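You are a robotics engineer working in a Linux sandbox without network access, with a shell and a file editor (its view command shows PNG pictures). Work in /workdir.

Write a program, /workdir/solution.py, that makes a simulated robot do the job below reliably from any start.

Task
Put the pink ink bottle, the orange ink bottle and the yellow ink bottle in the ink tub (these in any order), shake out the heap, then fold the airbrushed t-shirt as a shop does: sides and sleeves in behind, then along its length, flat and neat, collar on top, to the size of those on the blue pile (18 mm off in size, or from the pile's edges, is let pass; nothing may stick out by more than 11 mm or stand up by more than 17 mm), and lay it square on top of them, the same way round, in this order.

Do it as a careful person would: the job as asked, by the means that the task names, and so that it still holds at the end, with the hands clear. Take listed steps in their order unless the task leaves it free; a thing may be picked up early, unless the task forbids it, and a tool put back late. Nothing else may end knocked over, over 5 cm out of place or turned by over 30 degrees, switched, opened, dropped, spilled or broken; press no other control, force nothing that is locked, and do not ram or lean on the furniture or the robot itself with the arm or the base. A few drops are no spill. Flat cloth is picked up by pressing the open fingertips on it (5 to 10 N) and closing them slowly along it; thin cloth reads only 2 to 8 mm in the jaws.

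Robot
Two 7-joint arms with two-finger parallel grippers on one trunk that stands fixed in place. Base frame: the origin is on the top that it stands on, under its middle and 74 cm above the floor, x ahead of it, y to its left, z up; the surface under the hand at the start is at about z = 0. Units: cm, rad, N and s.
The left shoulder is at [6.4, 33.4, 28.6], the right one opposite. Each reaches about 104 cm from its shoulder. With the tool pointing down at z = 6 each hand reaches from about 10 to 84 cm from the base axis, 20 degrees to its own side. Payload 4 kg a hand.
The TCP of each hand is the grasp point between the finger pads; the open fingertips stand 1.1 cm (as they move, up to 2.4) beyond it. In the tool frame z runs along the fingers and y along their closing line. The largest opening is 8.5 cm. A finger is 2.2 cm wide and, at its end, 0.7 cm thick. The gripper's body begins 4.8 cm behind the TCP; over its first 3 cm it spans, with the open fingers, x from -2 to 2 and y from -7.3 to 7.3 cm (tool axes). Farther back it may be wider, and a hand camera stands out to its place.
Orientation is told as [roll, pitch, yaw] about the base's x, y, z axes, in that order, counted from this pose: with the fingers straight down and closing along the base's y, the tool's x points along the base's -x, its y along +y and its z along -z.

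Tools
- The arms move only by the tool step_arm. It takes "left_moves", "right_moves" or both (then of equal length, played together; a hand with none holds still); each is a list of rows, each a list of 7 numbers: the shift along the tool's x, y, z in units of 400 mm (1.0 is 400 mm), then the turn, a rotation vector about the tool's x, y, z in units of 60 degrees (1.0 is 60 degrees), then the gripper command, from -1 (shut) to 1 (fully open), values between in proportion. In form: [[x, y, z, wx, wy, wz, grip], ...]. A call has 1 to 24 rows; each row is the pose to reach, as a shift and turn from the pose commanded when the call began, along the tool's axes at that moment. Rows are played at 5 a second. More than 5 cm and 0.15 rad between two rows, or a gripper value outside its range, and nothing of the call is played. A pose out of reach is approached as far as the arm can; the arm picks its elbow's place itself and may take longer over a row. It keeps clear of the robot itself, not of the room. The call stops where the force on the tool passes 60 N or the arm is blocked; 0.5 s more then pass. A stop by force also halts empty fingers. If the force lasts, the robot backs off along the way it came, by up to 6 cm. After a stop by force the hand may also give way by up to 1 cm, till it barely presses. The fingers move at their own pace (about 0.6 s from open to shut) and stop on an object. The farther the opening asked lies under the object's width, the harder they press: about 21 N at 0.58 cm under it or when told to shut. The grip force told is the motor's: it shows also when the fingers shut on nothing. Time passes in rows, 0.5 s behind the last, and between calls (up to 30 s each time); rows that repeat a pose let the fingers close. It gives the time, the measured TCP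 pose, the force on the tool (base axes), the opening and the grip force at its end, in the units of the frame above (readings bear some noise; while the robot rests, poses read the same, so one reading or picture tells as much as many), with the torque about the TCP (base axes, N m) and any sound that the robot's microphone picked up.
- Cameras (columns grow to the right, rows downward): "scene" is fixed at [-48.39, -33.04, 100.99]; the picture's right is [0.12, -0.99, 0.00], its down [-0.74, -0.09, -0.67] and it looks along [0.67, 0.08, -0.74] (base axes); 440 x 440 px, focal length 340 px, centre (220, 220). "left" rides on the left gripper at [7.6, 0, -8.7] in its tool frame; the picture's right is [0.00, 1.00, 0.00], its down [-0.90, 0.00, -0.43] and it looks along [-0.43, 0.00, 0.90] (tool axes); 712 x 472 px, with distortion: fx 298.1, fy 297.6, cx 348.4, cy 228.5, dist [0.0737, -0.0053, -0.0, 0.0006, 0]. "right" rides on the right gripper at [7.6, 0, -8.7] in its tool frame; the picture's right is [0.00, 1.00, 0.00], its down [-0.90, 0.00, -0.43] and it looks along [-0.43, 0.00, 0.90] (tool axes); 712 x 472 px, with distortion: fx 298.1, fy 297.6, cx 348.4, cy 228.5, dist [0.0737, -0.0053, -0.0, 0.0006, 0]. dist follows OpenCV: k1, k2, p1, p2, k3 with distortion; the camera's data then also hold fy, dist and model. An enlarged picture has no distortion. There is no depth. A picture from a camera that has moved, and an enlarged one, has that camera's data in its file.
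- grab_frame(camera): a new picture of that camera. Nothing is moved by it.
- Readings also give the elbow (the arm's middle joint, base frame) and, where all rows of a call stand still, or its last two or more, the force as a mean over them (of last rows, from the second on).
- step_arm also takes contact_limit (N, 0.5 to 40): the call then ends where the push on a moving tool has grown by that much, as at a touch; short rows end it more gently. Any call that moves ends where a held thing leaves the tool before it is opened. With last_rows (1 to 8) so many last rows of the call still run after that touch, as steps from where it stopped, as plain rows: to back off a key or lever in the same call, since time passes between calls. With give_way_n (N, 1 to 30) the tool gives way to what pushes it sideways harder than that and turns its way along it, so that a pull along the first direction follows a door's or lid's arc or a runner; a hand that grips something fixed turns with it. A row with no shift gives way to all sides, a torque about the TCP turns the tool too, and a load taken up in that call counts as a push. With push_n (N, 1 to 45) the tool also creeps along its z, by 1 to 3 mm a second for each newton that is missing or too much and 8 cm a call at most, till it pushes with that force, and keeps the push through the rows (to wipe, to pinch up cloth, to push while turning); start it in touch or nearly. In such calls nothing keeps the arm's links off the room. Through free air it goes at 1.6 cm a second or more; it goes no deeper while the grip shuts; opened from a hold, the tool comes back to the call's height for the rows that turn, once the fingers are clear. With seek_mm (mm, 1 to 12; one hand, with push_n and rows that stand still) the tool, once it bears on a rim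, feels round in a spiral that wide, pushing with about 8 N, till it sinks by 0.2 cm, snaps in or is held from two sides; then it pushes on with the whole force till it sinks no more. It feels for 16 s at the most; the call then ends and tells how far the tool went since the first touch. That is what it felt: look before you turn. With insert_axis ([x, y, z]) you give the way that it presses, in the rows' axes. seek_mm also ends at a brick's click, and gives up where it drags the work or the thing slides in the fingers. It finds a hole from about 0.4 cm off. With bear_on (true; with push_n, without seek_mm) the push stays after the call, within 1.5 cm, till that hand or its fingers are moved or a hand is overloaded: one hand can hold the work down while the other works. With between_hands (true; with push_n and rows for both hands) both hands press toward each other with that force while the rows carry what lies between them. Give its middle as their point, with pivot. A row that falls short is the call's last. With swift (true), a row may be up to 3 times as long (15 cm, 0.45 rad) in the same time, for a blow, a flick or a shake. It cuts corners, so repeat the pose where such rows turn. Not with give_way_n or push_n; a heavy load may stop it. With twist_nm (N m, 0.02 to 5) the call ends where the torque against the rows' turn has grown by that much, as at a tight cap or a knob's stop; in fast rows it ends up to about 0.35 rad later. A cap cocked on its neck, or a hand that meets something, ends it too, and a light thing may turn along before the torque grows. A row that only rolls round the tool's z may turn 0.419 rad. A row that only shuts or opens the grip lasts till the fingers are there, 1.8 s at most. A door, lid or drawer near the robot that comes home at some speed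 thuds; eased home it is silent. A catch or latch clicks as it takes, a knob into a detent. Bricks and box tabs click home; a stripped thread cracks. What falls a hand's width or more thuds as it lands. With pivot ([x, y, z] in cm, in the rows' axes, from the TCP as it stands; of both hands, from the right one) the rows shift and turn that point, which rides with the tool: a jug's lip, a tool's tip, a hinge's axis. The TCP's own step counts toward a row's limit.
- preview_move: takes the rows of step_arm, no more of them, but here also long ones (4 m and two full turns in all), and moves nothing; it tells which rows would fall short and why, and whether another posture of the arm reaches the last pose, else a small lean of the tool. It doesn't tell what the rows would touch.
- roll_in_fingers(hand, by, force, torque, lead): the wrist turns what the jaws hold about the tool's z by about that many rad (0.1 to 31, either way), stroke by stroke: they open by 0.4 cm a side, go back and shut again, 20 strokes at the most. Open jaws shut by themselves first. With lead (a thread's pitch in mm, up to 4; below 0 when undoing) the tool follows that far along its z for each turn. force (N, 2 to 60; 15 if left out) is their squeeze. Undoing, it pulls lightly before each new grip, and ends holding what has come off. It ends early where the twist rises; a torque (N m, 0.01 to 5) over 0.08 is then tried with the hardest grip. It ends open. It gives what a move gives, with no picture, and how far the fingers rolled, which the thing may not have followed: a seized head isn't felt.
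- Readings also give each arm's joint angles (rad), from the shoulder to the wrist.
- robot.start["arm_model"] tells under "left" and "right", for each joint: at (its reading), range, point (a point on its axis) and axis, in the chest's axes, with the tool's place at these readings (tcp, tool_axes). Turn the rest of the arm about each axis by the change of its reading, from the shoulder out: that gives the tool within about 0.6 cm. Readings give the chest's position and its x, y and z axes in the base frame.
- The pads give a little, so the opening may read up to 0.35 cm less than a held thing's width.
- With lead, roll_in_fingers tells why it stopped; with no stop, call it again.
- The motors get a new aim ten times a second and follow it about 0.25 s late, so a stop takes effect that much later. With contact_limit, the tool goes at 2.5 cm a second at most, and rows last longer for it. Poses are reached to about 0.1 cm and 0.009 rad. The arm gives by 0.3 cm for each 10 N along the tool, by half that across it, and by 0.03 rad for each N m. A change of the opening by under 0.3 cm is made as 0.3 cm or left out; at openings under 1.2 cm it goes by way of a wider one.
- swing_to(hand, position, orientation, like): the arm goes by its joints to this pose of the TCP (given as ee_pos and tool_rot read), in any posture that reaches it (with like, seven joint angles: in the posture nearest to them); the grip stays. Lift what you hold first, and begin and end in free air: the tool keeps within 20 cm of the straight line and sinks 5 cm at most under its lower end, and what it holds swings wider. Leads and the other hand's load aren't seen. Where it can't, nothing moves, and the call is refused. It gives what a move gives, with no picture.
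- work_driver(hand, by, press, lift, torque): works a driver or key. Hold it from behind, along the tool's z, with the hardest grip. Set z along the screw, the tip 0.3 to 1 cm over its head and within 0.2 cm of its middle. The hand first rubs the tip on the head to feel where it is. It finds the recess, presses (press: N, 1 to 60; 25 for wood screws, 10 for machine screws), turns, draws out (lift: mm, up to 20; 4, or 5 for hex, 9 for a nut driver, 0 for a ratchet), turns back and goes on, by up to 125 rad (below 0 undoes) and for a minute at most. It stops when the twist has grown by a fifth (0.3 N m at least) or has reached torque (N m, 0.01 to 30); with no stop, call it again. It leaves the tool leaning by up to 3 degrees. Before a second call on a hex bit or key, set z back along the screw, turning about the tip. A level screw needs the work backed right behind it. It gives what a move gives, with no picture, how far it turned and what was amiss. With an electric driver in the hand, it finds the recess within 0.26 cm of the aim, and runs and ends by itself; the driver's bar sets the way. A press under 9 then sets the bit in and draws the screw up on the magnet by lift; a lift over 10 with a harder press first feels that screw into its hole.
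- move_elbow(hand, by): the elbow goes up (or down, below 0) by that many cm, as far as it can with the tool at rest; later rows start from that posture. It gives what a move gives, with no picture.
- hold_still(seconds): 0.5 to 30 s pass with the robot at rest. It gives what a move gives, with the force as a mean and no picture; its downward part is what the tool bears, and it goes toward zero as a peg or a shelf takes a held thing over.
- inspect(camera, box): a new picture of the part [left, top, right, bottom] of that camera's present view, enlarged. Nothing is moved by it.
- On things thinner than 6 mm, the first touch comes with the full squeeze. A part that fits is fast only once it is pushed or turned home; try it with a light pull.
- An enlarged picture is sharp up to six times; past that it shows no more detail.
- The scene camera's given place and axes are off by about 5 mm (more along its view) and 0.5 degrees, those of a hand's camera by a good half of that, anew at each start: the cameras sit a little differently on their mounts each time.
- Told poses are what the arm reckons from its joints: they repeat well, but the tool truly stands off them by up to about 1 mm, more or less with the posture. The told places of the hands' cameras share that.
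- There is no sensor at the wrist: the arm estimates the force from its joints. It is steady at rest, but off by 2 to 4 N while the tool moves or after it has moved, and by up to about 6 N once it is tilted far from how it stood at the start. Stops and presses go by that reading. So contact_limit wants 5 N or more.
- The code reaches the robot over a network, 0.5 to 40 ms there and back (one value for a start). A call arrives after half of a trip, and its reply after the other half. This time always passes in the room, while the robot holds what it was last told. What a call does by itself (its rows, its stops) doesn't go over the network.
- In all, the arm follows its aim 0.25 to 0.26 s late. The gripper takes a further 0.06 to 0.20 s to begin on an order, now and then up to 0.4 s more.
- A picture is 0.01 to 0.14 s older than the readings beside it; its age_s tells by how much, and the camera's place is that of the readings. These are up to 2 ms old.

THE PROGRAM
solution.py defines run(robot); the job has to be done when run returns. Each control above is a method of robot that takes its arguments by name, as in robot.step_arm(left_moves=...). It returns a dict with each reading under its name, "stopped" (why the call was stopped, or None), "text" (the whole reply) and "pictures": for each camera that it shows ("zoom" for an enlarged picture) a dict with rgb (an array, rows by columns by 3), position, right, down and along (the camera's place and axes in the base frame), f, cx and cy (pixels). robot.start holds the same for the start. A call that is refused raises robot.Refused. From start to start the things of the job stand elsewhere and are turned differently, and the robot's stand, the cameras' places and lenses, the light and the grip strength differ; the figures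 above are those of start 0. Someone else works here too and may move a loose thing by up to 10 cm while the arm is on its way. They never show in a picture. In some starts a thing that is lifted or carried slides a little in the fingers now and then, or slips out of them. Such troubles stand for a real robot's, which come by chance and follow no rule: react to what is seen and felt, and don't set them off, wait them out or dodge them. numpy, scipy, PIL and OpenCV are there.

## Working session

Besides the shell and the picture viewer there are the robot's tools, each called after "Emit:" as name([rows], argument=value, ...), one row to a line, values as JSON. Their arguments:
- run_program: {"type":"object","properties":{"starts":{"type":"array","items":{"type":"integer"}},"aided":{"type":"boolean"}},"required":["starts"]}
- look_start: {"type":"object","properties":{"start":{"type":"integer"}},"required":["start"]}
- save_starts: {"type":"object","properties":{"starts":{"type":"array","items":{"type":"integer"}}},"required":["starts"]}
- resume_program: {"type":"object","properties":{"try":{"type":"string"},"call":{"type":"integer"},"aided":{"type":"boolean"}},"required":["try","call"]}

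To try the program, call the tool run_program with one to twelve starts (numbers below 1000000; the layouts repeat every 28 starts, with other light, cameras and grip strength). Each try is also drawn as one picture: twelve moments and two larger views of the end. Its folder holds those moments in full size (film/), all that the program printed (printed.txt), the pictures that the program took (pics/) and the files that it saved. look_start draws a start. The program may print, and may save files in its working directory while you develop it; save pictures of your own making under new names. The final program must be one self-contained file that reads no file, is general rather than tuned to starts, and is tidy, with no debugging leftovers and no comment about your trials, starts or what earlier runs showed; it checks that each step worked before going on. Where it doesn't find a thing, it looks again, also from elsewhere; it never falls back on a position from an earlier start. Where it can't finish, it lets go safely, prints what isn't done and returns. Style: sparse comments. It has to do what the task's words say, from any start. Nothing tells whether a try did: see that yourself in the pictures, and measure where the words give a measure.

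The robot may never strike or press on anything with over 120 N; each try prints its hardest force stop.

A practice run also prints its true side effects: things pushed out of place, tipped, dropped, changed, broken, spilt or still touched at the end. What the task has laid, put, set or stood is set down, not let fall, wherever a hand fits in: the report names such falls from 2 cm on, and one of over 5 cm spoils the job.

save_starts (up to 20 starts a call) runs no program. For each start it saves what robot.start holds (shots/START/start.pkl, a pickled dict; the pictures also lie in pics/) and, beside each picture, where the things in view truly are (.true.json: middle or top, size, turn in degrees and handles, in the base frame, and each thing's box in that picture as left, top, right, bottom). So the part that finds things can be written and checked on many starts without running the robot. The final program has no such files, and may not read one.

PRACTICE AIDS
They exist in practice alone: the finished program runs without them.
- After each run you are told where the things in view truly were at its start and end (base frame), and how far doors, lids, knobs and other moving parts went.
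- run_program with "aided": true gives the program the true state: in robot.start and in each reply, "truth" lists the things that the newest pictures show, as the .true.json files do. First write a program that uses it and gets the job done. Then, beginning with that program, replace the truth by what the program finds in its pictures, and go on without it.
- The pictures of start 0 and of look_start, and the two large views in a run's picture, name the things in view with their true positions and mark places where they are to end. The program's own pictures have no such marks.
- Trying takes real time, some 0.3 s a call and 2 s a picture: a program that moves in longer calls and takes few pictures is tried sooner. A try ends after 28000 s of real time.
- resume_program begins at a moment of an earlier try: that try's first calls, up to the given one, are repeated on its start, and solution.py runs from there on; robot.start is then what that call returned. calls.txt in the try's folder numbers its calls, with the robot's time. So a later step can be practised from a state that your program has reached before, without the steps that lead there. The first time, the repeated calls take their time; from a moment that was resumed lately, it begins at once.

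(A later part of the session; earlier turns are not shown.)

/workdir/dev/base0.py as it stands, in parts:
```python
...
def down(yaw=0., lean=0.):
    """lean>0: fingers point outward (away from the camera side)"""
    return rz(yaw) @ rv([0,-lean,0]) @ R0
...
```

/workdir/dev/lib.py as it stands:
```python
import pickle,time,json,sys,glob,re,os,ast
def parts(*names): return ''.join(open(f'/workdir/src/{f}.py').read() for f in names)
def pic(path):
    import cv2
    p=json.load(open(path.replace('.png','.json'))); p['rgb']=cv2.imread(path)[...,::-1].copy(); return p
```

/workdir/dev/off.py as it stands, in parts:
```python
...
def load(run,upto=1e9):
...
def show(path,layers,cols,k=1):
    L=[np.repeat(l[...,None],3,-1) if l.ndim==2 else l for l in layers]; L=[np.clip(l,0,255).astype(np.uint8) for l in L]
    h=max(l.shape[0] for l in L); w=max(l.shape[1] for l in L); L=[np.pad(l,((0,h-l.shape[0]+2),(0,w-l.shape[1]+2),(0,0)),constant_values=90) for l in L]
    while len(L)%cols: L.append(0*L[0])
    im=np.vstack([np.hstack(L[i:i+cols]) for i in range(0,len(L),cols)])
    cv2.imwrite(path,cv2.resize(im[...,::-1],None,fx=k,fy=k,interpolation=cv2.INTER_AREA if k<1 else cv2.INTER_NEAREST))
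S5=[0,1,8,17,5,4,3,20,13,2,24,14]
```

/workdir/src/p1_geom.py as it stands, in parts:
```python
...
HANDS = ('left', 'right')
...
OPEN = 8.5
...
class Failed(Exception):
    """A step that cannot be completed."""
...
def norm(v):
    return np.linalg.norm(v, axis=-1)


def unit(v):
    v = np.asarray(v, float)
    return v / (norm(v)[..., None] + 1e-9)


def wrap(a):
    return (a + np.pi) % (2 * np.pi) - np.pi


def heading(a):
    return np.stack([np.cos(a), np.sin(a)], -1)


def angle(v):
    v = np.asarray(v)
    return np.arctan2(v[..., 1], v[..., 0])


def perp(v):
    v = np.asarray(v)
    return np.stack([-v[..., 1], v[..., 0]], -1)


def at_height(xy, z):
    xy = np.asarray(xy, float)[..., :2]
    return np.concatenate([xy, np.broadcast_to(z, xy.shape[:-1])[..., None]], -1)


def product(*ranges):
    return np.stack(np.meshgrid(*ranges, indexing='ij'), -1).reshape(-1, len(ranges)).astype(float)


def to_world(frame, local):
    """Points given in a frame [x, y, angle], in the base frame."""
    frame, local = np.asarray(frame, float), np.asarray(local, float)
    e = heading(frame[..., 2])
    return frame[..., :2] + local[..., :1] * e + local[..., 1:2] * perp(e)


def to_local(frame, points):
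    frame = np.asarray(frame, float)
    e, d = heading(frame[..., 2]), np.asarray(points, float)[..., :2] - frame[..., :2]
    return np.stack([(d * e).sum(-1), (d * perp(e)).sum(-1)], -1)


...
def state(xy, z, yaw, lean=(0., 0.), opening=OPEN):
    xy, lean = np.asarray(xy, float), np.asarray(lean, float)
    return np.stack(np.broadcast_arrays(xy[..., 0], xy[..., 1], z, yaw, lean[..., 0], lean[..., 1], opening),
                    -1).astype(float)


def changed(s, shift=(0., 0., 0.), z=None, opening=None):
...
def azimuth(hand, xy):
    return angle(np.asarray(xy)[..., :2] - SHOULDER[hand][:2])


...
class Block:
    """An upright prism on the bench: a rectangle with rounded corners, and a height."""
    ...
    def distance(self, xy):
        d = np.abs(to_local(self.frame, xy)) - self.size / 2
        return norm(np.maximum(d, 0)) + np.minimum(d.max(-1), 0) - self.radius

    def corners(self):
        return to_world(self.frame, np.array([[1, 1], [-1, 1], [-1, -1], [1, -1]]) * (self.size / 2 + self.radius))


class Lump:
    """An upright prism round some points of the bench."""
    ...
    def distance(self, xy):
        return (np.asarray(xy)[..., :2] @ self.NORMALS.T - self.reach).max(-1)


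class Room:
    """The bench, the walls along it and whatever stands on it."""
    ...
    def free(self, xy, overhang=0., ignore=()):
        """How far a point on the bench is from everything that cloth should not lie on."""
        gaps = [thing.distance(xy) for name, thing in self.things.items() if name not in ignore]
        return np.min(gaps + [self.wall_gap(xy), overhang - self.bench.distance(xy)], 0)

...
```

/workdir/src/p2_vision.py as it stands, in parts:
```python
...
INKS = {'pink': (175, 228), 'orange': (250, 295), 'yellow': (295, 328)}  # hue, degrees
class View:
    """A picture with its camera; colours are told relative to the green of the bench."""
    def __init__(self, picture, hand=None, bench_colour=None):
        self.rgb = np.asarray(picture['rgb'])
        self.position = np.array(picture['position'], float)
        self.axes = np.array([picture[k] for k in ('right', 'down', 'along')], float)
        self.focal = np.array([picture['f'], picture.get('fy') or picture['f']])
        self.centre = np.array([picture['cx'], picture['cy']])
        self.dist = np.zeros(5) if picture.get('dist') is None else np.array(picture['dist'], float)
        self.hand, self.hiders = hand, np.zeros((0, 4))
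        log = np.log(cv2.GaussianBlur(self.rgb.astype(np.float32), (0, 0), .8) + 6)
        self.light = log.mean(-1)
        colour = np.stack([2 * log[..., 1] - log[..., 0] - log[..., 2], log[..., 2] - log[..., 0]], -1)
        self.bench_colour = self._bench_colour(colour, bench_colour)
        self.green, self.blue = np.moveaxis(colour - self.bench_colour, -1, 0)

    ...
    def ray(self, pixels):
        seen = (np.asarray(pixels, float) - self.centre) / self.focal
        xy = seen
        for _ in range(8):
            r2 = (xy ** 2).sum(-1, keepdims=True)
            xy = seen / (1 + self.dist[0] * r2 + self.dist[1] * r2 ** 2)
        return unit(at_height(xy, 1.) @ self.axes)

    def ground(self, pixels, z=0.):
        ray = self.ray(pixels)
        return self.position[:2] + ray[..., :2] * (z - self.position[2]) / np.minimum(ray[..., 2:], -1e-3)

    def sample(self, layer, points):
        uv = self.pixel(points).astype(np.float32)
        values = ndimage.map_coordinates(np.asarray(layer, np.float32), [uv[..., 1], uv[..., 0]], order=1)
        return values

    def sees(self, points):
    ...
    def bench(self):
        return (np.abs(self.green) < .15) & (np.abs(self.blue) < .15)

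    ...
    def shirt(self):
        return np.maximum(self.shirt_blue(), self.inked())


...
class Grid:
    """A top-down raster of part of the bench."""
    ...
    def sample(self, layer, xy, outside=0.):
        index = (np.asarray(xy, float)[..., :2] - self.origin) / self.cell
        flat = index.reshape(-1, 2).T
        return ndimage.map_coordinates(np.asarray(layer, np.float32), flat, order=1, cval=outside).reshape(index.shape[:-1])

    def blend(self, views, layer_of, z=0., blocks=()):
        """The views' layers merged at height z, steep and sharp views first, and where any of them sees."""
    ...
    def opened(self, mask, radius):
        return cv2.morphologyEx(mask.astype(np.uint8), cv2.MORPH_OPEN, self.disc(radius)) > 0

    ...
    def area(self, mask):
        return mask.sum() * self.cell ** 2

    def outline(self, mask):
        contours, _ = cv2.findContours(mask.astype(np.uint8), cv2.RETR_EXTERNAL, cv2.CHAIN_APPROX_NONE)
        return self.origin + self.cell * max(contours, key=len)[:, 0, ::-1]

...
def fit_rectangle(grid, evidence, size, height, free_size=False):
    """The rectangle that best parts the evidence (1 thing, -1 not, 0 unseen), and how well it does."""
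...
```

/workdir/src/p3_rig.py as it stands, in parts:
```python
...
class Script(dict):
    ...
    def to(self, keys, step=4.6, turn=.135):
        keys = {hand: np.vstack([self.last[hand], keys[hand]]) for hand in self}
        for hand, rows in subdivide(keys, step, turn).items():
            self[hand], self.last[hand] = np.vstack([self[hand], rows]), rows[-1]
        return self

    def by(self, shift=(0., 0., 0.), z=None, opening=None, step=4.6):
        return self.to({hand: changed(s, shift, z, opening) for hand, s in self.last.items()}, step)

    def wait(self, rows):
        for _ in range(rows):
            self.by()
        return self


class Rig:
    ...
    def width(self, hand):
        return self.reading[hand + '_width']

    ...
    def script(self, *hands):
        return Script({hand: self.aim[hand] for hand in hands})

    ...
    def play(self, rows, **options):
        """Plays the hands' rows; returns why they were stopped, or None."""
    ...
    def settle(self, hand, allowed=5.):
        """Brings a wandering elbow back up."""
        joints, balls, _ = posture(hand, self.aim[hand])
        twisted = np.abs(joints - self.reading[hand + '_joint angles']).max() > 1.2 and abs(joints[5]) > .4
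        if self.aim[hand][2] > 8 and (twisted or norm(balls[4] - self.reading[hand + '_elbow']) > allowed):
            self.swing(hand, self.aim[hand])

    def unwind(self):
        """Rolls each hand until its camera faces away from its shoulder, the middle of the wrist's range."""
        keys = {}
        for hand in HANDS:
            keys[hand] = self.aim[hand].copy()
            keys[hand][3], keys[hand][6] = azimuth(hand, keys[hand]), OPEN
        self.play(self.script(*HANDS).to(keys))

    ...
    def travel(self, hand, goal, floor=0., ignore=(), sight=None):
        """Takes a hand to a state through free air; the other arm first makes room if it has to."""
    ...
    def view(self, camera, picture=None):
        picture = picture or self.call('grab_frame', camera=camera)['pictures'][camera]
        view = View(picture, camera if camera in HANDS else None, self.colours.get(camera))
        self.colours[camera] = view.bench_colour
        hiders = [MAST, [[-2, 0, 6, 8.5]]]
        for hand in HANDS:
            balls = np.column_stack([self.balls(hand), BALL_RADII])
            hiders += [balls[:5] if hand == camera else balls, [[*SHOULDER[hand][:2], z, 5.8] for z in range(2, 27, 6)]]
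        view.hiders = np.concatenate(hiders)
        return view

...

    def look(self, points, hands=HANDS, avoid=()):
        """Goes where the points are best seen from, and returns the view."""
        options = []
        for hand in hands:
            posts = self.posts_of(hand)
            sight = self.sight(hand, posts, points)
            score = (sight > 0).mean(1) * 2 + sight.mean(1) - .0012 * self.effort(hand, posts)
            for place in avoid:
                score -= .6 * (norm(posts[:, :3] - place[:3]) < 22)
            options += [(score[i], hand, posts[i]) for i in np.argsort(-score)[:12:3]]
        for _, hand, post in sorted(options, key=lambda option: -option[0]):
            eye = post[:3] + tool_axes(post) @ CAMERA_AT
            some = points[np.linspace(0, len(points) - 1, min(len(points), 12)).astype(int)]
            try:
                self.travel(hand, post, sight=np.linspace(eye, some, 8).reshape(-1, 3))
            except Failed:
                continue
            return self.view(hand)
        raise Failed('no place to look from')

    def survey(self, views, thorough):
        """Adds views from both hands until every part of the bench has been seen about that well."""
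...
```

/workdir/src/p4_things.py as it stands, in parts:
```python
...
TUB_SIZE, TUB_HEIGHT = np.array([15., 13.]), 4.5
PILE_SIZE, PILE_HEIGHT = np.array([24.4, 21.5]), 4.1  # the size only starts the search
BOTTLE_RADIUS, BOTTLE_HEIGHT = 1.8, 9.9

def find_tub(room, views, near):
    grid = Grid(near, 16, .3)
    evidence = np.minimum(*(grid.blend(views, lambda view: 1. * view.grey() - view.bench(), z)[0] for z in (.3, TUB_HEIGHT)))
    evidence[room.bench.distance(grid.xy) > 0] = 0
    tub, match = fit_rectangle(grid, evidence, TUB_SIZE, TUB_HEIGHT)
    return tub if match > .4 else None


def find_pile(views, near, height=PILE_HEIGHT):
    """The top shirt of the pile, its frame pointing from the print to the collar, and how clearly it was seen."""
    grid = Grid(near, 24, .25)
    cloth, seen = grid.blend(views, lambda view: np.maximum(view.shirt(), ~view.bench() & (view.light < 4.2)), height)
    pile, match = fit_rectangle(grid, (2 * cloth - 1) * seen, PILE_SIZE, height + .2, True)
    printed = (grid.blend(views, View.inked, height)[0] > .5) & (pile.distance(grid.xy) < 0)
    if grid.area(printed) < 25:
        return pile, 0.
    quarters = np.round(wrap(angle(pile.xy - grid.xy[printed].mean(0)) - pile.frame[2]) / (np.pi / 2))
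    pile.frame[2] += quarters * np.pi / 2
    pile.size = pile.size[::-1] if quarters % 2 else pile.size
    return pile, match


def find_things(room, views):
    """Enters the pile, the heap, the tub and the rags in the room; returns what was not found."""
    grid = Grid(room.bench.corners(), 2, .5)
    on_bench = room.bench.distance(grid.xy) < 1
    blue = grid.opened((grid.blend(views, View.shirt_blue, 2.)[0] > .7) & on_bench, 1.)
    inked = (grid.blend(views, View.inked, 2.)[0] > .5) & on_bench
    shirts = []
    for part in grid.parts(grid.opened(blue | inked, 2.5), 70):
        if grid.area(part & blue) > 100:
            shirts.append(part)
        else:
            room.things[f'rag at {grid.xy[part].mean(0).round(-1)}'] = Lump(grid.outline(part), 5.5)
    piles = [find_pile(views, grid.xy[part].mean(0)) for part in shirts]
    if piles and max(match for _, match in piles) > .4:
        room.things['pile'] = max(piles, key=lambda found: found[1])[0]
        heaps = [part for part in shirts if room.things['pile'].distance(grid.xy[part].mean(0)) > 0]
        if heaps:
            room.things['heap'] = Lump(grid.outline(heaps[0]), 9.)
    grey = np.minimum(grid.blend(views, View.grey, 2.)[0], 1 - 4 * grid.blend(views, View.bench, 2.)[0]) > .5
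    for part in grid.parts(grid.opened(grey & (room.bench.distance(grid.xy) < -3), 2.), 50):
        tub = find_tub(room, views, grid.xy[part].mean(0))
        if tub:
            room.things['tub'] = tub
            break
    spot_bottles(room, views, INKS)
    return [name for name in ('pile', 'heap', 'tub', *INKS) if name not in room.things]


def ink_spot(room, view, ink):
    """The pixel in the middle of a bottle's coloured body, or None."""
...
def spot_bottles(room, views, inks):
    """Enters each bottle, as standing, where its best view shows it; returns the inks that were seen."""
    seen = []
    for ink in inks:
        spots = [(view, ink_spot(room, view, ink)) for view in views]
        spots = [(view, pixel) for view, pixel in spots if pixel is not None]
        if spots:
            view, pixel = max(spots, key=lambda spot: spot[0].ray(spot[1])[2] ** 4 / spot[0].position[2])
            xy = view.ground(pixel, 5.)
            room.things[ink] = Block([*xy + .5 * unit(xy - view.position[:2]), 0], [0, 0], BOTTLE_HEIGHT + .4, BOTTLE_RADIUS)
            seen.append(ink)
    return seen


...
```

View /tmp/t1.png

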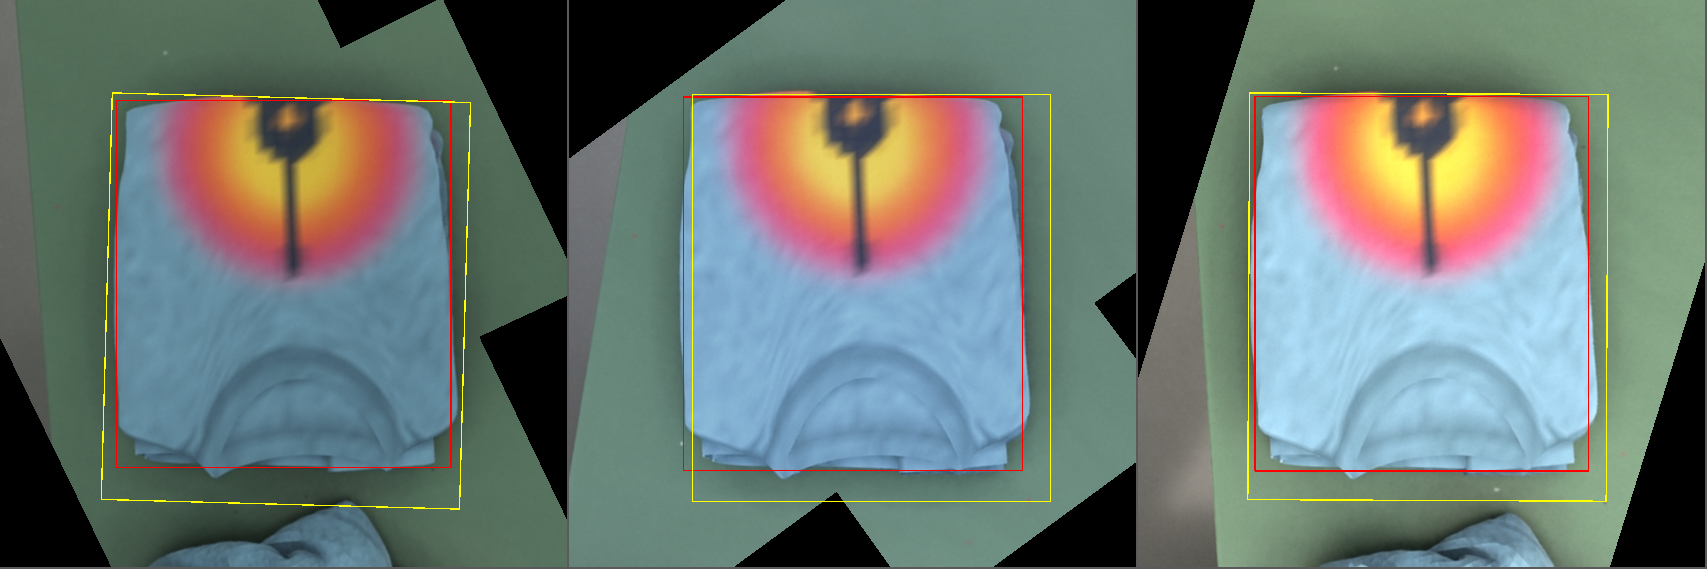

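```bash
cd /workdir; python - <<'EOF'
s=open('src/p4_things.py').read()
s=s.replace('''def find_pile(views, near, height=PILE_HEIGHT):
    """The top shirt of the pile, its frame pointing from the print to the collar, and how clearly it was seen."""
    grid = Grid(near, 24, .25)
    cloth, seen = grid.blend(views, lambda view: np.maximum(view.shirt(), ~view.bench() & (view.light < 4.2)), height)
    pile, match = fit_rectangle(grid, (2 * cloth - 1) * seen, PILE_SIZE, height + .2, True)
''','''def find_pile(views, near, height=PILE_HEIGHT):
    """The top shirt of the pile, its frame pointing from the print to the collar, and how clearly it was seen."""
    grid = Grid(near, 24, .25)
    cloth, seen = grid.blend(views, lambda view: np.maximum(view.shirt(), ~view.bench() & (view.light < 4.2)), height - 1.4)
    pile, match = fit_rectangle(grid, (2 * cloth - 1) * seen, PILE_SIZE, height + .2, True)
''').replace("np.array([24.4, 21.5]), 4.1","np.array([23., 21.]), 4.1")
s=s.replace('''            room.things[f'rag at {grid.xy[part].mean(0).round(-1)}'] = Lump(grid.outline(part), 5.5)
''','''            whole = ndimage.binary_dilation(part, iterations=12, mask=inked)
            room.things[f'rag {len(room.things)}'] = Lump(grid.outline(whole), 5.5)
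''')
a=s.index("        spots = [(view, ink_spot"); b=s.index("            seen.append(ink)")
s=s[:a]+'''        places, quality = [], []
        for view in views:
            pixel = ink_spot(room, view, ink)
            if pixel is not None:
                xy = view.ground(pixel, 5.)
                places.append(xy + .5 * unit(xy - view.position[:2]))
                quality.append(view.ray(pixel)[2] ** 4 * 20 / view.position[2])
        if places:
            votes = (norm(np.array(places)[:, None] - places) < 4).sum(1)
            room.things[ink] = standing(places[np.argmax(votes + quality)])
'''+s[b:]
s=s.replace('''def find_tub(''','''def standing(xy):
    return Block([*xy, 0], [0, 0], BOTTLE_HEIGHT + .4, BOTTLE_RADIUS)


def find_tub(''')
s+='''

# ---------------------------------------------------------------- the bottles

TUB_SPOTS = np.array([[-3.4, -2.4], [3.4, -2.4], [0., 2.6]])
BOTTLE_LEANS = np.array([-.785, -.6, -.45, -.3, -.15, 0., .15, .3, .45, .6, .785, .95])
BOTTLE_HOLD, HOVER = 7., 13.


def rate_holds(room, hand, options, ignore):
    margin = np.minimum(room.margin(hand, options, ignore=ignore), room.margin(hand, changed(options, (0, 0, HOVER))))
    return np.minimum(margin, 4) + 4 * np.minimum(margin - 1, 0) - .3 * np.abs(options[..., 3] - azimuth(hand, options))


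def upright_holds(room, hand, xy, z, opening, ignore):
    """For each lean of the hand, the score and the state of its best hold on a bottle that stands at xy."""
    yaw = azimuth(hand, xy) + np.arange(-2.6, 2.61, .13)
    options = state(xy, z, yaw, BOTTLE_LEANS[:, None, None] * heading(yaw), opening)
    score = rate_holds(room, hand, options, ignore)
    return score.max(1), options[np.arange(len(options)), score.argmax(1)]


def bottle_holds(room, hand, ink):
    """As upright_holds; a lying bottle is taken aslant, so that the opposite slant stands it up."""
    bottle = room.things[ink]
    if bottle.height > BOTTLE_HEIGHT:
        return upright_holds(room, hand, bottle.xy, BOTTLE_HOLD, 6., (ink,))
    az = azimuth(hand, bottle.xy)
    yaw = az + wrap(bottle.frame[2] + np.pi * (BOTTLE_LEANS < 0) - az)
    options = state(to_world(bottle.frame, [1., 0.]), 2.55, yaw, -.785 * heading(bottle.frame[2]), 6.)
    return rate_holds(room, hand, options, (ink,)) - 99 * (np.abs(BOTTLE_LEANS) != .785), options


def plan_bottle(room, inks, spots):
    """The bottle to move next, the hand, the spot in the tub, and the states that take it and set it down."""
    options = []
    for hand in HANDS:
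        puts = {spot: upright_holds(room, hand, to_world(room.things['tub'].frame, TUB_SPOTS[spot]), BOTTLE_HOLD + .4, 5., ())
                for spot in spots}
        for ink in inks:
            ease, takes = bottle_holds(room, hand, ink)
            for spot, (put_ease, put) in puts.items():
                score = ease + put_ease - 2 * np.abs(BOTTLE_LEANS)
                best = score.argmax()
                options.append((score[best], ink, hand, spot, takes[best], put[best], best))
    score, *plan = max(options, key=lambda option: option[0])
    if score < -12:
        raise Failed('no hand can move the bottles')
    return plan


def find_bottle(rig, ink, near):
    """Looks for a bottle from two sides, which tells whether it stands or lies."""
    room, sightings, posts = rig.room, [], []
    for reach in (10, 10, 22, 40, 40):
        points = at_height(near + reach * product([-1, 0, 1], [-1, 0, 1]), 3.)
        view = rig.look(points[room.bench.distance(points) < 3], avoid=posts)
        posts.append(rig.aim[view.hand].copy())
        pixel = ink_spot(room, view, ink)
        if pixel is not None:
            sightings.append((view, pixel))
            near = view.ground(pixel, 4.)
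        if len(sightings) == 2:
            break
    else:
        raise Failed(f'the {ink} bottle is not in sight')
    views = [view for view, _ in sightings]
    spread = [norm(np.subtract(*(view.ground(pixel, z) for view, pixel in sightings))) for z in (2.6, 6.2)]
    if spread[1] < spread[0]:
        spot_bottles(room, views, [ink])
        return
    body = np.mean([view.ground(pixel, 2.6) for view, pixel in sightings], 0)
    turns = np.arange(72) * np.pi / 36
    inside, outside = product(np.arange(-5.4, 3.3, .6), [-1.2, 0, 1.2]), product(np.arange(-5.4, 5.6, 1.), [-2.5, 2.5])
    frames = at_height(np.broadcast_to(body, (72, 2)), turns)[:, None]
    score = sum(sign * view.sample(view.bench(), at_height(to_world(frames, local), BOTTLE_RADIUS)).mean(1)
                for view in views for sign, local in ((-1, inside), (1, np.vstack([outside, [[5., 0]] * 6]))))
    turn = angle((np.exp(20 * (score - score.max()))[:, None] * heading(turns)).sum(0))
    room.things[ink] = Block([*body - heading(turn), turn], [BOTTLE_HEIGHT - 2, 1.6], 2 * BOTTLE_RADIUS, 1.)


def find_tub_again(rig, view=None):
    """Updates the tub's place, with the bottles in it; returns how far it has moved."""
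    room = rig.room
    old = room.things['tub']
    tub = view and find_tub(room, [view], old.xy)
    if not tub or norm(tub.xy - old.xy) > 2:
        around = at_height(old.xy + 14 * product([-1, 0, 1], [-1, 0, 1]), 2.)
        hands = [hand for hand in HANDS if rig.aim[hand][6] > 3]
        tub = find_tub(room, [rig.look(around, hands), rig.view('scene'), *([view] if view else [])], old.xy)
    if not tub:
        raise Failed('the tub is not in sight')
    tub.frame[2] = old.frame[2] + wrap(2 * (tub.frame[2] - old.frame[2])) / 2
    for ink in INKS:
        if ink in room.things and old.distance(room.things[ink].xy) < 0:
            room.things[ink] = standing(to_world(tub.frame, to_local(old.frame, room.things[ink].xy)))
    room.things['tub'] = tub
    return norm(tub.corners() - old.corners()).max()


def take_bottle(rig, ink, hand, take):
    """Picks a bottle up; False if things are not where they were."""
    room = rig.room
    rig.travel(hand, changed(take, (0, 0, HOVER), opening=OPEN), floor=18.)
    before = {name: room.things[name] for name in INKS}
    if before[ink].height > BOTTLE_HEIGHT:
        seen = spot_bottles(room, [rig.view(hand)], [name for name in INKS if before[name].height > BOTTLE_HEIGHT])
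        if ink not in seen:
            find_bottle(rig, ink, before[ink].xy)
        if ink not in seen or any(norm(room.things[name].xy - before[name].xy) > 2 for name in seen):
            return False
        take = changed(take, room.things[ink].xy - take[:2])
    rig.settle(hand)
    stopped = rig.play(rig.script(hand).to({hand: [changed(take, (0, 0, 7)), take]}, 3.))
    if not stopped:
        rig.play(rig.script(hand).by(opening=0.).wait(3))
    if stopped or abs(rig.width(hand) - 2 * BOTTLE_RADIUS) > .5:
        raise Failed(f'the {ink} bottle was missed')
    return True


def set_bottle(rig, ink, hand, spot, lean):
    """Carries the held bottle over the tub and stands it on its spot."""
    room = rig.room
    for _ in range(3):
        xy = to_world(room.things['tub'].frame, TUB_SPOTS[spot])
        put = upright_holds(room, hand, xy, BOTTLE_HOLD + .4, 5., ())[1][lean]
        rig.travel(hand, changed(put, (0, 0, HOVER), opening=0.), floor=BOTTLE_HOLD + HOVER)
        view = rig.view(hand)
        view.hiders = np.vstack([view.hiders, [[*changed(rig.aim[hand], (0, 0, z))[:3], 2.3] for z in (-6, -4, -2, 0, 2)]])
        if find_tub_again(rig, view) < 1.5 and norm(rig.aim[hand][:2] - xy) < 1:
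            break
    put[:2] = to_world(room.things['tub'].frame, TUB_SPOTS[spot])
    rig.settle(hand)
    rig.play(rig.script(hand).to({hand: [changed(put, (0, 0, 9), opening=0.), changed(put, (0, 0, 2.5), opening=0.)]}))
    rig.play(rig.script(hand).by(z=put[2] - 1.8, step=.4), contact_limit=6)
    rig.play(rig.script(hand).by(opening=5.).wait(2).by((0, 0, HOVER)).by(opening=OPEN).wait(2))
    room.things[ink] = standing(put[:2])
    if not spot_bottles(room, [rig.view(hand)], [ink]) or room.things['tub'].distance(room.things[ink].xy) > -1:
        raise Failed(f'the {ink} bottle is not in the tub')


def tidy_bottles(rig):
    room = rig.room
    for _ in range(14):
        tub = room.things['tub']
        inks = [ink for ink in INKS if tub.distance(room.things[ink].xy) > -1]
        if not inks:
            return
        gaps = np.min([room.things[ink].distance(to_world(tub.frame, TUB_SPOTS)) for ink in INKS], 0)
        ink, hand, spot, take, _, lean = plan_bottle(room, inks, np.argsort(-gaps)[:len(inks)])
        try:
            if take_bottle(rig, ink, hand, take):
                del room.things[ink]
                rig.play(rig.script(hand).by(z=BOTTLE_HOLD + HOVER + .4))
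                set_bottle(rig, ink, hand, spot, lean)
        except Failed as trouble:
            print('Looking for the bottle again:', trouble)
            near = rig.aim[hand][:2].copy() if isinstance(trouble, Slipped) or ink not in room.things else room.things[ink].xy
            rig.let_go(hand, BOTTLE_HOLD)
            room.things[ink] = standing(near)
            find_bottle(rig, ink, near)
    raise Failed('the bottles are not all in the tub')
'''
open('src/p4_things.py','w').write(s)
s=open('src/p3_rig.py').read()
s=s.replace('''    def unwind(''','''    def let_go(self, hand, low=3.5):
        """Lowers what the hand may still hold, opens it and takes it up."""
        if self.aim[hand][6] < 1 and self.width(hand) > .15 and self.aim[hand][2] > low:
            try:
                self.play(self.script(hand).by(z=min(self.aim[hand][2], low + 11)))
                self.play(self.script(hand).by(z=low, step=.5), contact_limit=7)
            except Slipped:
                pass
        self.play(self.script(hand).by(opening=max(self.aim[hand][6], 5.)).wait(2)
                  .by(z=max(self.aim[hand][2], low + 12)).by(opening=OPEN))

    def unwind(''')
open('src/p3_rig.py','w').write(s)
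EOF
python dev/t_th1.py | cut -c1-220
```

```text
0 4.1 [] ['rag 3'] bott [np.float64(0.6), np.float64(0.7), np.float64(1.4)] tub [0.1 0.3] -0.6 pile [ 10.6 -73.9] 352.0 [24.1 22. ] 
      close [  9.7 -74.5] 351.0 [23.5 20.5] 0.75 [ 18.9 -75.9  48. ]
1 4.3 [] ['rag 3'] bott [np.float64(2.0), np.float64(0.8), np.float64(0.7)] tub [-0.   0.5] -0.6 pile [ 22.  -79.3] -2.0 [23.5 21.9] [22.8, -79.5, 1.0] -92.0 [21.5, 24.4, 2.1]
      close [ 22.3 -80. ] -1.6 [23.1 20.8] 0.88 [ 23.1 -76.4  49.1]
8 4.2 [] ['rag 3'] bott [np.float64(0.1), np.float64(0.4), np.float64(0.3)] tub [-0.1  0.2] -0.3 pile [ 17.8 -69.8] 0.0 [23.8 21. ] [18.4, -69.3, 1.0] -90.0 [21.5, 24.4, 2.1]
      close [ 17.5 -69.9] 1.0 [23.2 21. ] 0.89 [ 19.5 -68.2  49. ]
17 4.3 [] ['rag 3'] bott [np.float64(0.5), np.float64(0.2), np.float64(0.4)] tub [ 0.2 -0.6] -0.3 pile [ 10.5 -86.7] 0.0 [23.8 21.7] 
      close [ 10.2 -86.8] -0.1 [23.5 20.8] 0.87 [ 20.5 -84.9  48. ]
5 4.4 [] ['rag 3'] bott [np.float64(0.3), np.float64(0.3), np.float64(1.6)] tub [0.1 0.4] -0.7 pile [ 22.8 -71.1] 355.0 [23.3 21.5] [23.4, -71.0, 1.0] -96.0 [21.5, 24.4, 2.1]
      close [ 22.6 -71.2] 355.4 [23.  20.9] 0.88 [ 19.7 -68.   37.1]
4 4.4 [] ['rag 3'] bott [np.float64(0.2), np.float64(0.3), np.float64(0.4)] tub [-0.  0.] -0.5 pile [ 21.9 -80.4] 0.0 [24.  21.2] [22.6, -79.8, 1.0] -90.0 [21.5, 24.4, 2.1]
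      close [ 21.4 -80.5] 0.0 [23. 21.] 0.89 [ 23.  -76.5  48.8]
3 4.4 [] ['rag 3'] bott [np.float64(0.3), np.float64(0.6), np.float64(0.5)] tub [ 0.3 -0. ] 0.2 pile [32.9 81.4] 172.0 [23. 22.] [32.1, 81.4, 1.0] 81.0 [21.5, 24.4, 2.1]
      close [33.  81.3] 171.2 [23.1 20.8] 0.87 [30.3 80.9 48.2]
20 4.7 [] ['rag 3'] bott [np.float64(0.1), np.float64(0.3), np.float64(0.1)] tub [0.1 0. ] 0.4 pile [28.6 83.7] 177.0 [23.7 21.5] [28.1, 83.5, 1.0] 86.0 [21.5, 24.4, 2.1]
      close [29.  83.8] 176.3 [23.2 20.8] 0.88 [27.  87.8 47.4]
13 3.9 [] ['rag 3'] bott [np.float64(0.2), np.float64(0.2), np.float64(0.4)] tub [ 0.1 -0.1] -0.2 pile [32.5 79.5] 161.0 [23. 22.] 
      close [32.8 79.9] 160.5 [22.8 20.8] 0.89 [30.1 77.7 48.8]
2 7.4 [] ['rag 3'] bott [np.float64(0.4), np.float64(0.5), np.float64(0.6)] tub [-0.2 -0.2] -0.0 pile [60.9 36.3] 127.0 [24.7 21.5] [61.4, 36.4, 3.1] 40.0 [21.5, 24.4, 2.1]
      close [62.  36.2] 128.0 [22.8 20.9] 0.6 [61.8 33.  37.1]
24 6.3 [] ['rag 3'] bott [np.float64(0.1), np.float64(0.3), np.float64(0.2)] tub [-0.4 -0. ] 0.9 pile [65.5 34.3] 143.0 [23.9 21.5] [64.5, 34.0, 1.0] 54.0 [21.5, 24.4, 2.1]
      close [66.  34.5] 143.8 [23.4 21.2] 0.76 [61.7 32.9 36.9]
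14 6.6 [] ['rag 3'] bott [np.float64(0.2), np.float64(0.6), np.float64(0.3)] tub [-0.1 -0.1] -0.6 pile [73.3 35.8] 137.0 [23.7 21.1] [72.1, 35.9, 1.0] 47.0 [21.5, 24.4, 2.1]
      close [73.7 35.7] 137.4 [22.8 20.8] 0.86 [70.8 33.2 37. ]
```

```bash
cd /workdir; for s in 1 17 5 20 2 24; do echo == $s $(grep VARIANT runs/005_start$s/log.txt | cut -c1-50); grep -v '^{' runs/005_start$s/log.txt | awk '/^PLAN/{c=0} {c++} /step (9|2|3|4) /{ if (c<8 && c>1) print }' | grep -E ', [12]\.[0-9]+\] F' | sed 's/\[[-0-9.]*, [-0-9.]*, \([0-9.]*\)\] F/z\1 F/g' | cut -c1-130 | grep -v 'step 3' | head -10; done
```

```text
== 1 VARIANT {'mode': 'pos', 'd': 0.15, 'o': 4.0, 'heap
[61 t=126.4 R=458] step 9  |r z2.81 F[-0.4, 0.1, 8.9] w0.72 
[89 t=196.1 R=863] step 9  |l z2.85 F[1.8, 0.9, 7.7] w0.79 |r z2.67 F[-2.6, 1.3, 8.1] w0.55 
[106 t=245.6 R=1232] step 9  |l z2.92 F[-1.4, -3.0, 16.2] w0.6 |r z2.91 F[-0.2, 2.0, 10.2] w0.79 
== 17 VARIANT {'mode': 'pos', 'd': 0.15, 'o': 6.0, 'heap
[61 t=127.9 R=422] step 9  |r z2.97 F[0.3, 2.2, 6.7] w0.64 
[75 t=159.2 R=671] step 9  |r z2.41 F[-0.2, 3.2, 4.5] w0.32 
[89 t=193.7 R=836] step 9  |l z2.39 F[-1.2, -0.4, 2.2] w0.48 |r z2.59 F[-0.1, 3.6, 5.6] w0.4 
[105 t=238.5 R=1118] step 9  |l z2.56 F[0.4, -0.3, 4.9] w0.36 |r z2.91 F[-0.7, 0.5, 2.7] w0.72 
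== 5 VARIANT {'mode': 'pos', 'd': 0.0, 'o': 5.0, 'heap'
[72 t=143.4 R=656] step 9  |r z2.6 F[-0.4, -0.3, 7.0] w0.35 
[86 t=181.4 R=877] step 9  |l z2.53 F[0.4, 0.9, 2.3] w0.4 |r z2.79 F[-0.1, -0.8, 10.1] w0.8 
== 20 VARIANT {'mode': 'pos', 'd': 0.15, 'o': 4.0, 'heap
[61 t=120.2 R=484] step 9  |l z2.78 F[2.9, -1.6, 11.9] w0.76 
[77 t=162.9 R=752] step 9  |l z2.75 F[-2.3, -3.3, 11.4] w0.49 
== 2 VARIANT {'mode': 'pos', 'd': 0.15, 'o': 6.0, 'heap
[63 t=128.4 R=292] step 9  |l z2.35 F[0.9, 1.3, 2.3] w0.0 
[83 t=170.7 R=476] step 9  |l z2.7 F[1.7, -1.1, 7.7] w0.68 
[99 t=219.4 R=784] step 9  |l z2.61 F[-0.3, 1.9, 6.5] w0.65 |r z2.45 F[0.1, 1.2, 5.3] w0.5 
[115 t=262.8 R=1100] step 9  |l z2.38 F[-0.6, 1.8, 5.6] w0.43 |r z2.81 F[-2.6, 5.1, 12.0] w0.83 
== 24 VARIANT {'mode': 'pos', 'd': 0.0, 'o': 5.0, 'heap'
[63 t=128.8 R=491] step 9  |l z2.9 F[1.8, 2.6, 8.0] w0.79 
[77 t=165.4 R=738] step 9  |l z2.67 F[-0.3, 3.4, 3.8] w0.65 
[91 t=197.5 R=913] step 9  |l z3.0 F[3.2, 0.6, 9.3] w0.68 |r z2.59 F[2.4, -1.2, 2.8] w0.43 
[106 t=235.6 R=1144] step 9  |l z2.64 F[0.0, 0.5, 2.1] w5.0 |r z2.67 F[-0.6, -0.8, 1.8] w5.04 
[108 t=245.8 R=1263] step 9  |l z2.67 F[-1.6, -0.1, 5.4] w0.65 |r z2.85 F[2.3, 0.5, 6.4] w0.76 
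```

```bash
cd /workdir; cat > src/p5_shirt.py <<'EOF'

# ---------------------------------------------------------------- seeing the shirt

# The open shirt: x runs from the hem to the collar. This is its left half.
HALF_SHIRT = np.array([[0., 0.], [0., 16.3], [29.8, 16.5], [28.3, 20.7], [37., 26.8], [45.5, 15.], [49.3, 6.9], [50.5, 5.8], [49.2, 0.]])
HEM_CORNER, SLEEVE_TIP, SHOULDER_SEAM = HALF_SHIRT[[1, 4, 5]]
PRINT_AT, PRINT_RADIUS = np.array([29., 0.]), 9.


def resampled(polygon, step):
    closed = np.vstack([polygon, polygon[:1]])
    along = np.r_[0, np.cumsum(norm(np.diff(closed, axis=0)))]
    steps = np.arange(0, along[-1], step)
    return np.column_stack([np.interp(steps, along, closed[:, i]) for i in (0, 1)])


class Shape:
    """A region of a grid, with its outline (anticlockwise, a point each cm) and the distance from that."""

    def __init__(self, grid, mask):
        self.grid, self.mask, self.area = grid, mask, grid.area(mask)
        self.field = ndimage.gaussian_filter(grid.depth(mask), .7)
        self.slope = np.gradient(ndimage.gaussian_filter(self.field, .6 / grid.cell), grid.cell)
        outline = ndimage.gaussian_filter1d(grid.outline(mask), 1.5, axis=0, mode='wrap')
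        self.outline = resampled(outline if (perp(outline) * np.roll(outline, -1, 0)).sum() > 0 else outline[::-1], 1.)

    def depth(self, xy):
        return self.grid.sample(self.field, xy, -20.)

    def inward(self, xy):
        return unit(np.stack([self.grid.sample(slope, xy) for slope in self.slope], -1))

    def edge(self, start, direction, reach=9.):
        """Where a ray from inside leaves the region, or None."""
        ray = start + np.arange(0, reach, .1)[:, None] * direction
        outside = self.depth(ray) < 0
        return ray[outside.argmax()] if outside.any() and not outside[0] else None


def pattern():
    polygon = np.vstack([HALF_SHIRT, HALF_SHIRT[-2:0:-1] * [1, -1]])
    grid = Grid(polygon, 15, .25)
    corners = np.round((polygon - grid.origin) / grid.cell)[:, ::-1].astype(np.int32)
    return Shape(grid, cv2.fillPoly(np.zeros(grid.xy.shape[:2], np.uint8), [corners], 1) > 0)


PATTERN = pattern()


class Match:
    """A pose of the open shirt's pattern, and which points of its outline the seen outline bears out."""

    def __init__(self, shirt, frame):
        self.frame = frame = np.array(frame)
        normals = PATTERN.inward(PATTERN.outline)
        for tolerance in (1.6, 1.3, 1., 1., .8, .8, .8):
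            points, turned = to_world(frame, PATTERN.outline), to_world([0, 0, frame[2]], normals)
            depth, inward = shirt.depth(points), shirt.inward(points)
            self.fits = np.exp(-.5 * (depth / tolerance) ** 2) * ((inward * turned).sum(1) > .8) * (np.abs(depth) < 2 * tolerance)
            slope = np.column_stack([inward, (inward * perp(points - frame[:2])).sum(1)]) * self.fits[:, None]
            frame -= np.linalg.solve(slope.T @ slope + np.diag([.3, .3, 100.]), slope.T @ (depth * self.fits))
        self.stray = 4. * (PATTERN.depth(to_local(frame, shirt.samples)) < -1.2).sum()
        self.score = self.fits.sum() - .12 * self.stray
        self.print_seen = (norm(to_local(frame, shirt.printed) - PRINT_AT) < PRINT_RADIUS + 3).sum() * shirt.grid.cell ** 2

    def near(self, point, radius):
        """The share of the outline round a point of the pattern that fits."""
        return self.fits[norm(PATTERN.outline - point) < radius].mean()


class Shirt(Shape):
    """The shirt as seen from above."""

    def __init__(self, room, views, near, z=.5):
        grid = Grid(near, 32, .3)
        blocks = [thing for name, thing in room.things.items() if name not in (*HANDS, 'mast')]
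        cloth, self.seen = grid.blend(views, View.shirt, z, blocks)
        blue = grid.blend(views, View.shirt_blue, z, blocks)[0] > .7
        inset = -room.bench.distance(grid.xy)
        cloth = grid.opened(grid.closed((cloth > np.where(inset > 1, .42, .7)) & (inset > -4), .6), .6)
        parts = sorted(grid.parts(cloth, 25), key=lambda part: -(part & blue).sum())
        if not parts or grid.area(parts[0] & blue) < 20:
            raise Failed('the shirt is not in sight')
        super().__init__(grid, ndimage.binary_fill_holes(parts[0]))
        self.printed = grid.xy[grid.opened(grid.blend(views, View.inked, z, blocks)[0] > .5, .6) & self.mask]
        spots = product(*(np.arange(low, high, 2.) for low, high in zip(self.outline.min(0), self.outline.max(0))))
        self.samples = spots[self.depth(spots) > 0]
        self.views = views

    def unseen_rim(self, room):
        """Points next to the shirt that the hands' cameras have not seen."""
        rim = self.outline - 1.5 * self.inward(self.outline)
        rim = at_height(rim[room.free(rim) > 2.5], .5)
        return rim[~np.any([view.sees(rim) for view in self.views if view.hand], 0)]

    def tips(self):
        """The corners of the outline: (point, inward direction, share of a disc round it that is cloth)."""
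        disc = product(np.arange(-4.5, 4.6, .5), np.arange(-4.5, 4.6, .5))
        disc = disc[norm(disc) < 4.6]
        inside = self.depth(self.outline[:, None] + disc) > 0
        share = inside.mean(1)
        corner = (share == ndimage.minimum_filter1d(share, 9, mode='wrap')) & (share < .41)
        return [(self.outline[i], unit(disc[inside[i]].mean(0)), share[i]) for i in np.flatnonzero(corner)]

    def match(self):
        """The pose of the open shirt that explains most of the outline."""
        chords = []
        for outline, step in ((self.outline, 2), (PATTERN.outline, 1)):
            a, b = outline[::step], np.roll(outline, -12, 0)[::step]
            chords.append(((a + b) / 2, angle(b - a), norm(b - a)))
        (middle, turn, length), (own_middle, own_turn, own_length) = chords
        i, j = np.nonzero(np.abs(length[:, None] - own_length) < 1.)
        turn = turn[i] - own_turn[j]
        frames = at_height(to_world(at_height(middle[i], turn), -own_middle[j]), turn)
        score = 3 * np.exp(-.5 * (self.depth(to_world(frames[:, None], PATTERN.outline[::3])) / 1.2) ** 2).sum(1)
        frames, score = frames[np.argsort(-score)[:900]], np.sort(score)[::-1][:900]
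        score = score - .12 * 16 * (PATTERN.depth(to_local(frames[:, None], self.samples[::4])) < -2).sum(1)
        matches = []
        for _ in range(20):
            best = frames[score.argmax()]
            matches.append(Match(self, best))
            score[(norm(to_world(frames, PRINT_AT) - to_world(best, PRINT_AT)) < 2.5) & (np.abs(wrap(frames[:, 2] - best[2])) < .12)] = -1e3
        return max(matches, key=lambda match: match.score + .1 * min(match.print_seen, 150))


def see_shirt(rig, near):
    """Looks at the shirt where it should be, then round about, then all over the bench."""
    room, views = rig.room, []
    near = near[room.bench.distance(near) < 4]
    for search in range(3):
        if search == 0 and len(near):
            views.append(rig.look(at_height(near, 0.)))
        else:
            rig.survey(views, .5 * search)
            near = room.bench.corners()
        try:
            shirt = Shirt(room, views + [rig.view('scene')], near)
            break
        except Failed:
            shirt = None
    if shirt is None:
        raise Failed('the shirt is not in sight')
    for _ in range(3):
        rim = shirt.unseen_rim(room)
        if len(rim) < 2:
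            break
        around = (shirt.outline - 2 * shirt.inward(shirt.outline))[::8]
        beyond = rim[:, :2] - 5 * shirt.inward(rim)
        points = np.vstack([around, beyond[np.linspace(0, len(rim) - 1, len(around)).astype(int)]])
        views.append(rig.look(at_height(points, 0.), avoid=[view.post for view in views]))
        shirt = Shirt(room, views + shirt.views[-1:], shirt.outline)
    return shirt
EOF
python - <<'EOF'
s=open('/workdir/src/p3_rig.py').read()
s=s.replace("        view.hiders = np.concatenate(hiders)\n","        view.hiders, view.post = np.concatenate(hiders), np.copy(self.aim.get(camera))\n")
s=s.replace("score -= .6 * (norm(posts[:, :3] - place[:3]) < 22)","score -= apart / 40 * (norm(posts[:, :3] - place[:3]) < apart)").replace("def look(self, points, hands=HANDS, avoid=()):","def look(self, points, hands=HANDS, avoid=(), apart=8.):")
open('/workdir/src/p3_rig.py','w').write(s)
s=open('/workdir/src/p4_things.py').read()
s=s.replace("avoid=posts)","avoid=posts, apart=28.)").replace("posts.append(rig.aim[view.hand].copy())","posts.append(view.post)")
open('/workdir/src/p4_things.py','w').write(s)
s=open('/workdir/src/p2_vision.py').read()
s=s.replace("self.hand, self.hiders = hand, np.zeros((0, 4))","self.hand, self.post, self.hiders = hand, None, np.zeros((0, 4))")
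open('/workdir/src/p2_vision.py','w').write(s)
EOF
git mv 2>/dev/null; mv src/p5_plan.py src/p6_plan.py
cat > dev/t_sh.py <<'EOF'
import sys; sys.path.insert(0,'dev')
from lib import *
exec(parts('p1_geom','p2_vision','p4_things','p5_shirt')); exec(open('dev/off.py').read()); exec(open('dev/draw.py').read())
np.set_printoptions(precision=1,suppress=True,linewidth=200)
L=[]
for s in S5:
    run=f'runs/005_start{s}'; R=pickle.load(open(run+'/room.pkl','rb')); room=Room(Block(*R['bench'],0),R['walls'])
    for n,b in R['things'].items(): room.things[n]=Block(*b)
    V={v.n:v for v in load(run)}
    for tag in ('line1','diag','flat'):
        if not os.path.exists(f'{run}/s_{tag}.pkl'): continue
        d=pickle.load(open(f'{run}/s_{tag}.pkl','rb')); n=d['call']; near=d['origin']+.3*np.argwhere(d['mask'])
        t=time.time(); sh=Shirt(room,[V[n-2],V[n]],near); t1=time.time(); m=sh.match(); t2=time.time()
        print(s,tag,round(sh.area),round(m.score),round(m.fits.sum()),round(m.stray),round(m.print_seen),round(t1-t,1),round(t2-t1,1))
        L.append(draw(sh,m,d['truth'],f'{s} {tag} {m.score:.0f}'))
show('/tmp/t1.png',L,7,1)
EOF
cat > dev/draw.py <<'EOF'
def draw(sh,m=None,t=None,text='',size=36,cell=.3,marks=(),z=.5):
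    c=(sh.outline.max(0)+sh.outline.min(0))/2; g=Grid([c],size,cell)
    im=np.stack([g.blend(sh.views,lambda w:w.rgb[...,k],z)[0] for k in range(3)],-1).astype(np.uint8).copy()
    def dot(p,col,r=0):
        i=((np.array(p[:2])-g.origin)/g.cell).round().astype(int); cv2.circle(im,(int(i[1]),int(i[0])),r,col,-1)
    for p in sh.outline: dot(p,(255,0,0))
    if m is not None:
        for p,f in zip(to_world(m.frame,PATTERN.outline),m.fits): dot(p,(0,255,0) if f>.5 else (255,255,255),int(f>.5))
    if t:
        for k,p in enumerate(t['own_corners']+[t['neck']]): dot(p,[(0,0,0),(0,0,0),(255,255,0),(255,255,0),(255,0,255)][k],2)
    for p in marks: dot(p,(255,0,0),3)
    im=im[::-1,::-1].copy(); cv2.putText(im,text,(2,12),0,.42,(255,255,0),1); return im
EOF
python dev/t_sh.py
```

```text
0 line1 557 45 47 16 0 2.7 0.1Traceback (most recent call last):
  File "/workdir/dev/t_sh.py", line 15, in <module>
    L.append(draw(sh,m,d['truth'],f'{s} {tag} {m.score:.0f}'))
             ~~~~^^^^^^^^^^^^^^^^^^^^^^^^^^^^^^^^^^^^^^^^^^^^
  File "<string>", line 10, in draw
TypeError: list indices must be integers or slices, not str
```

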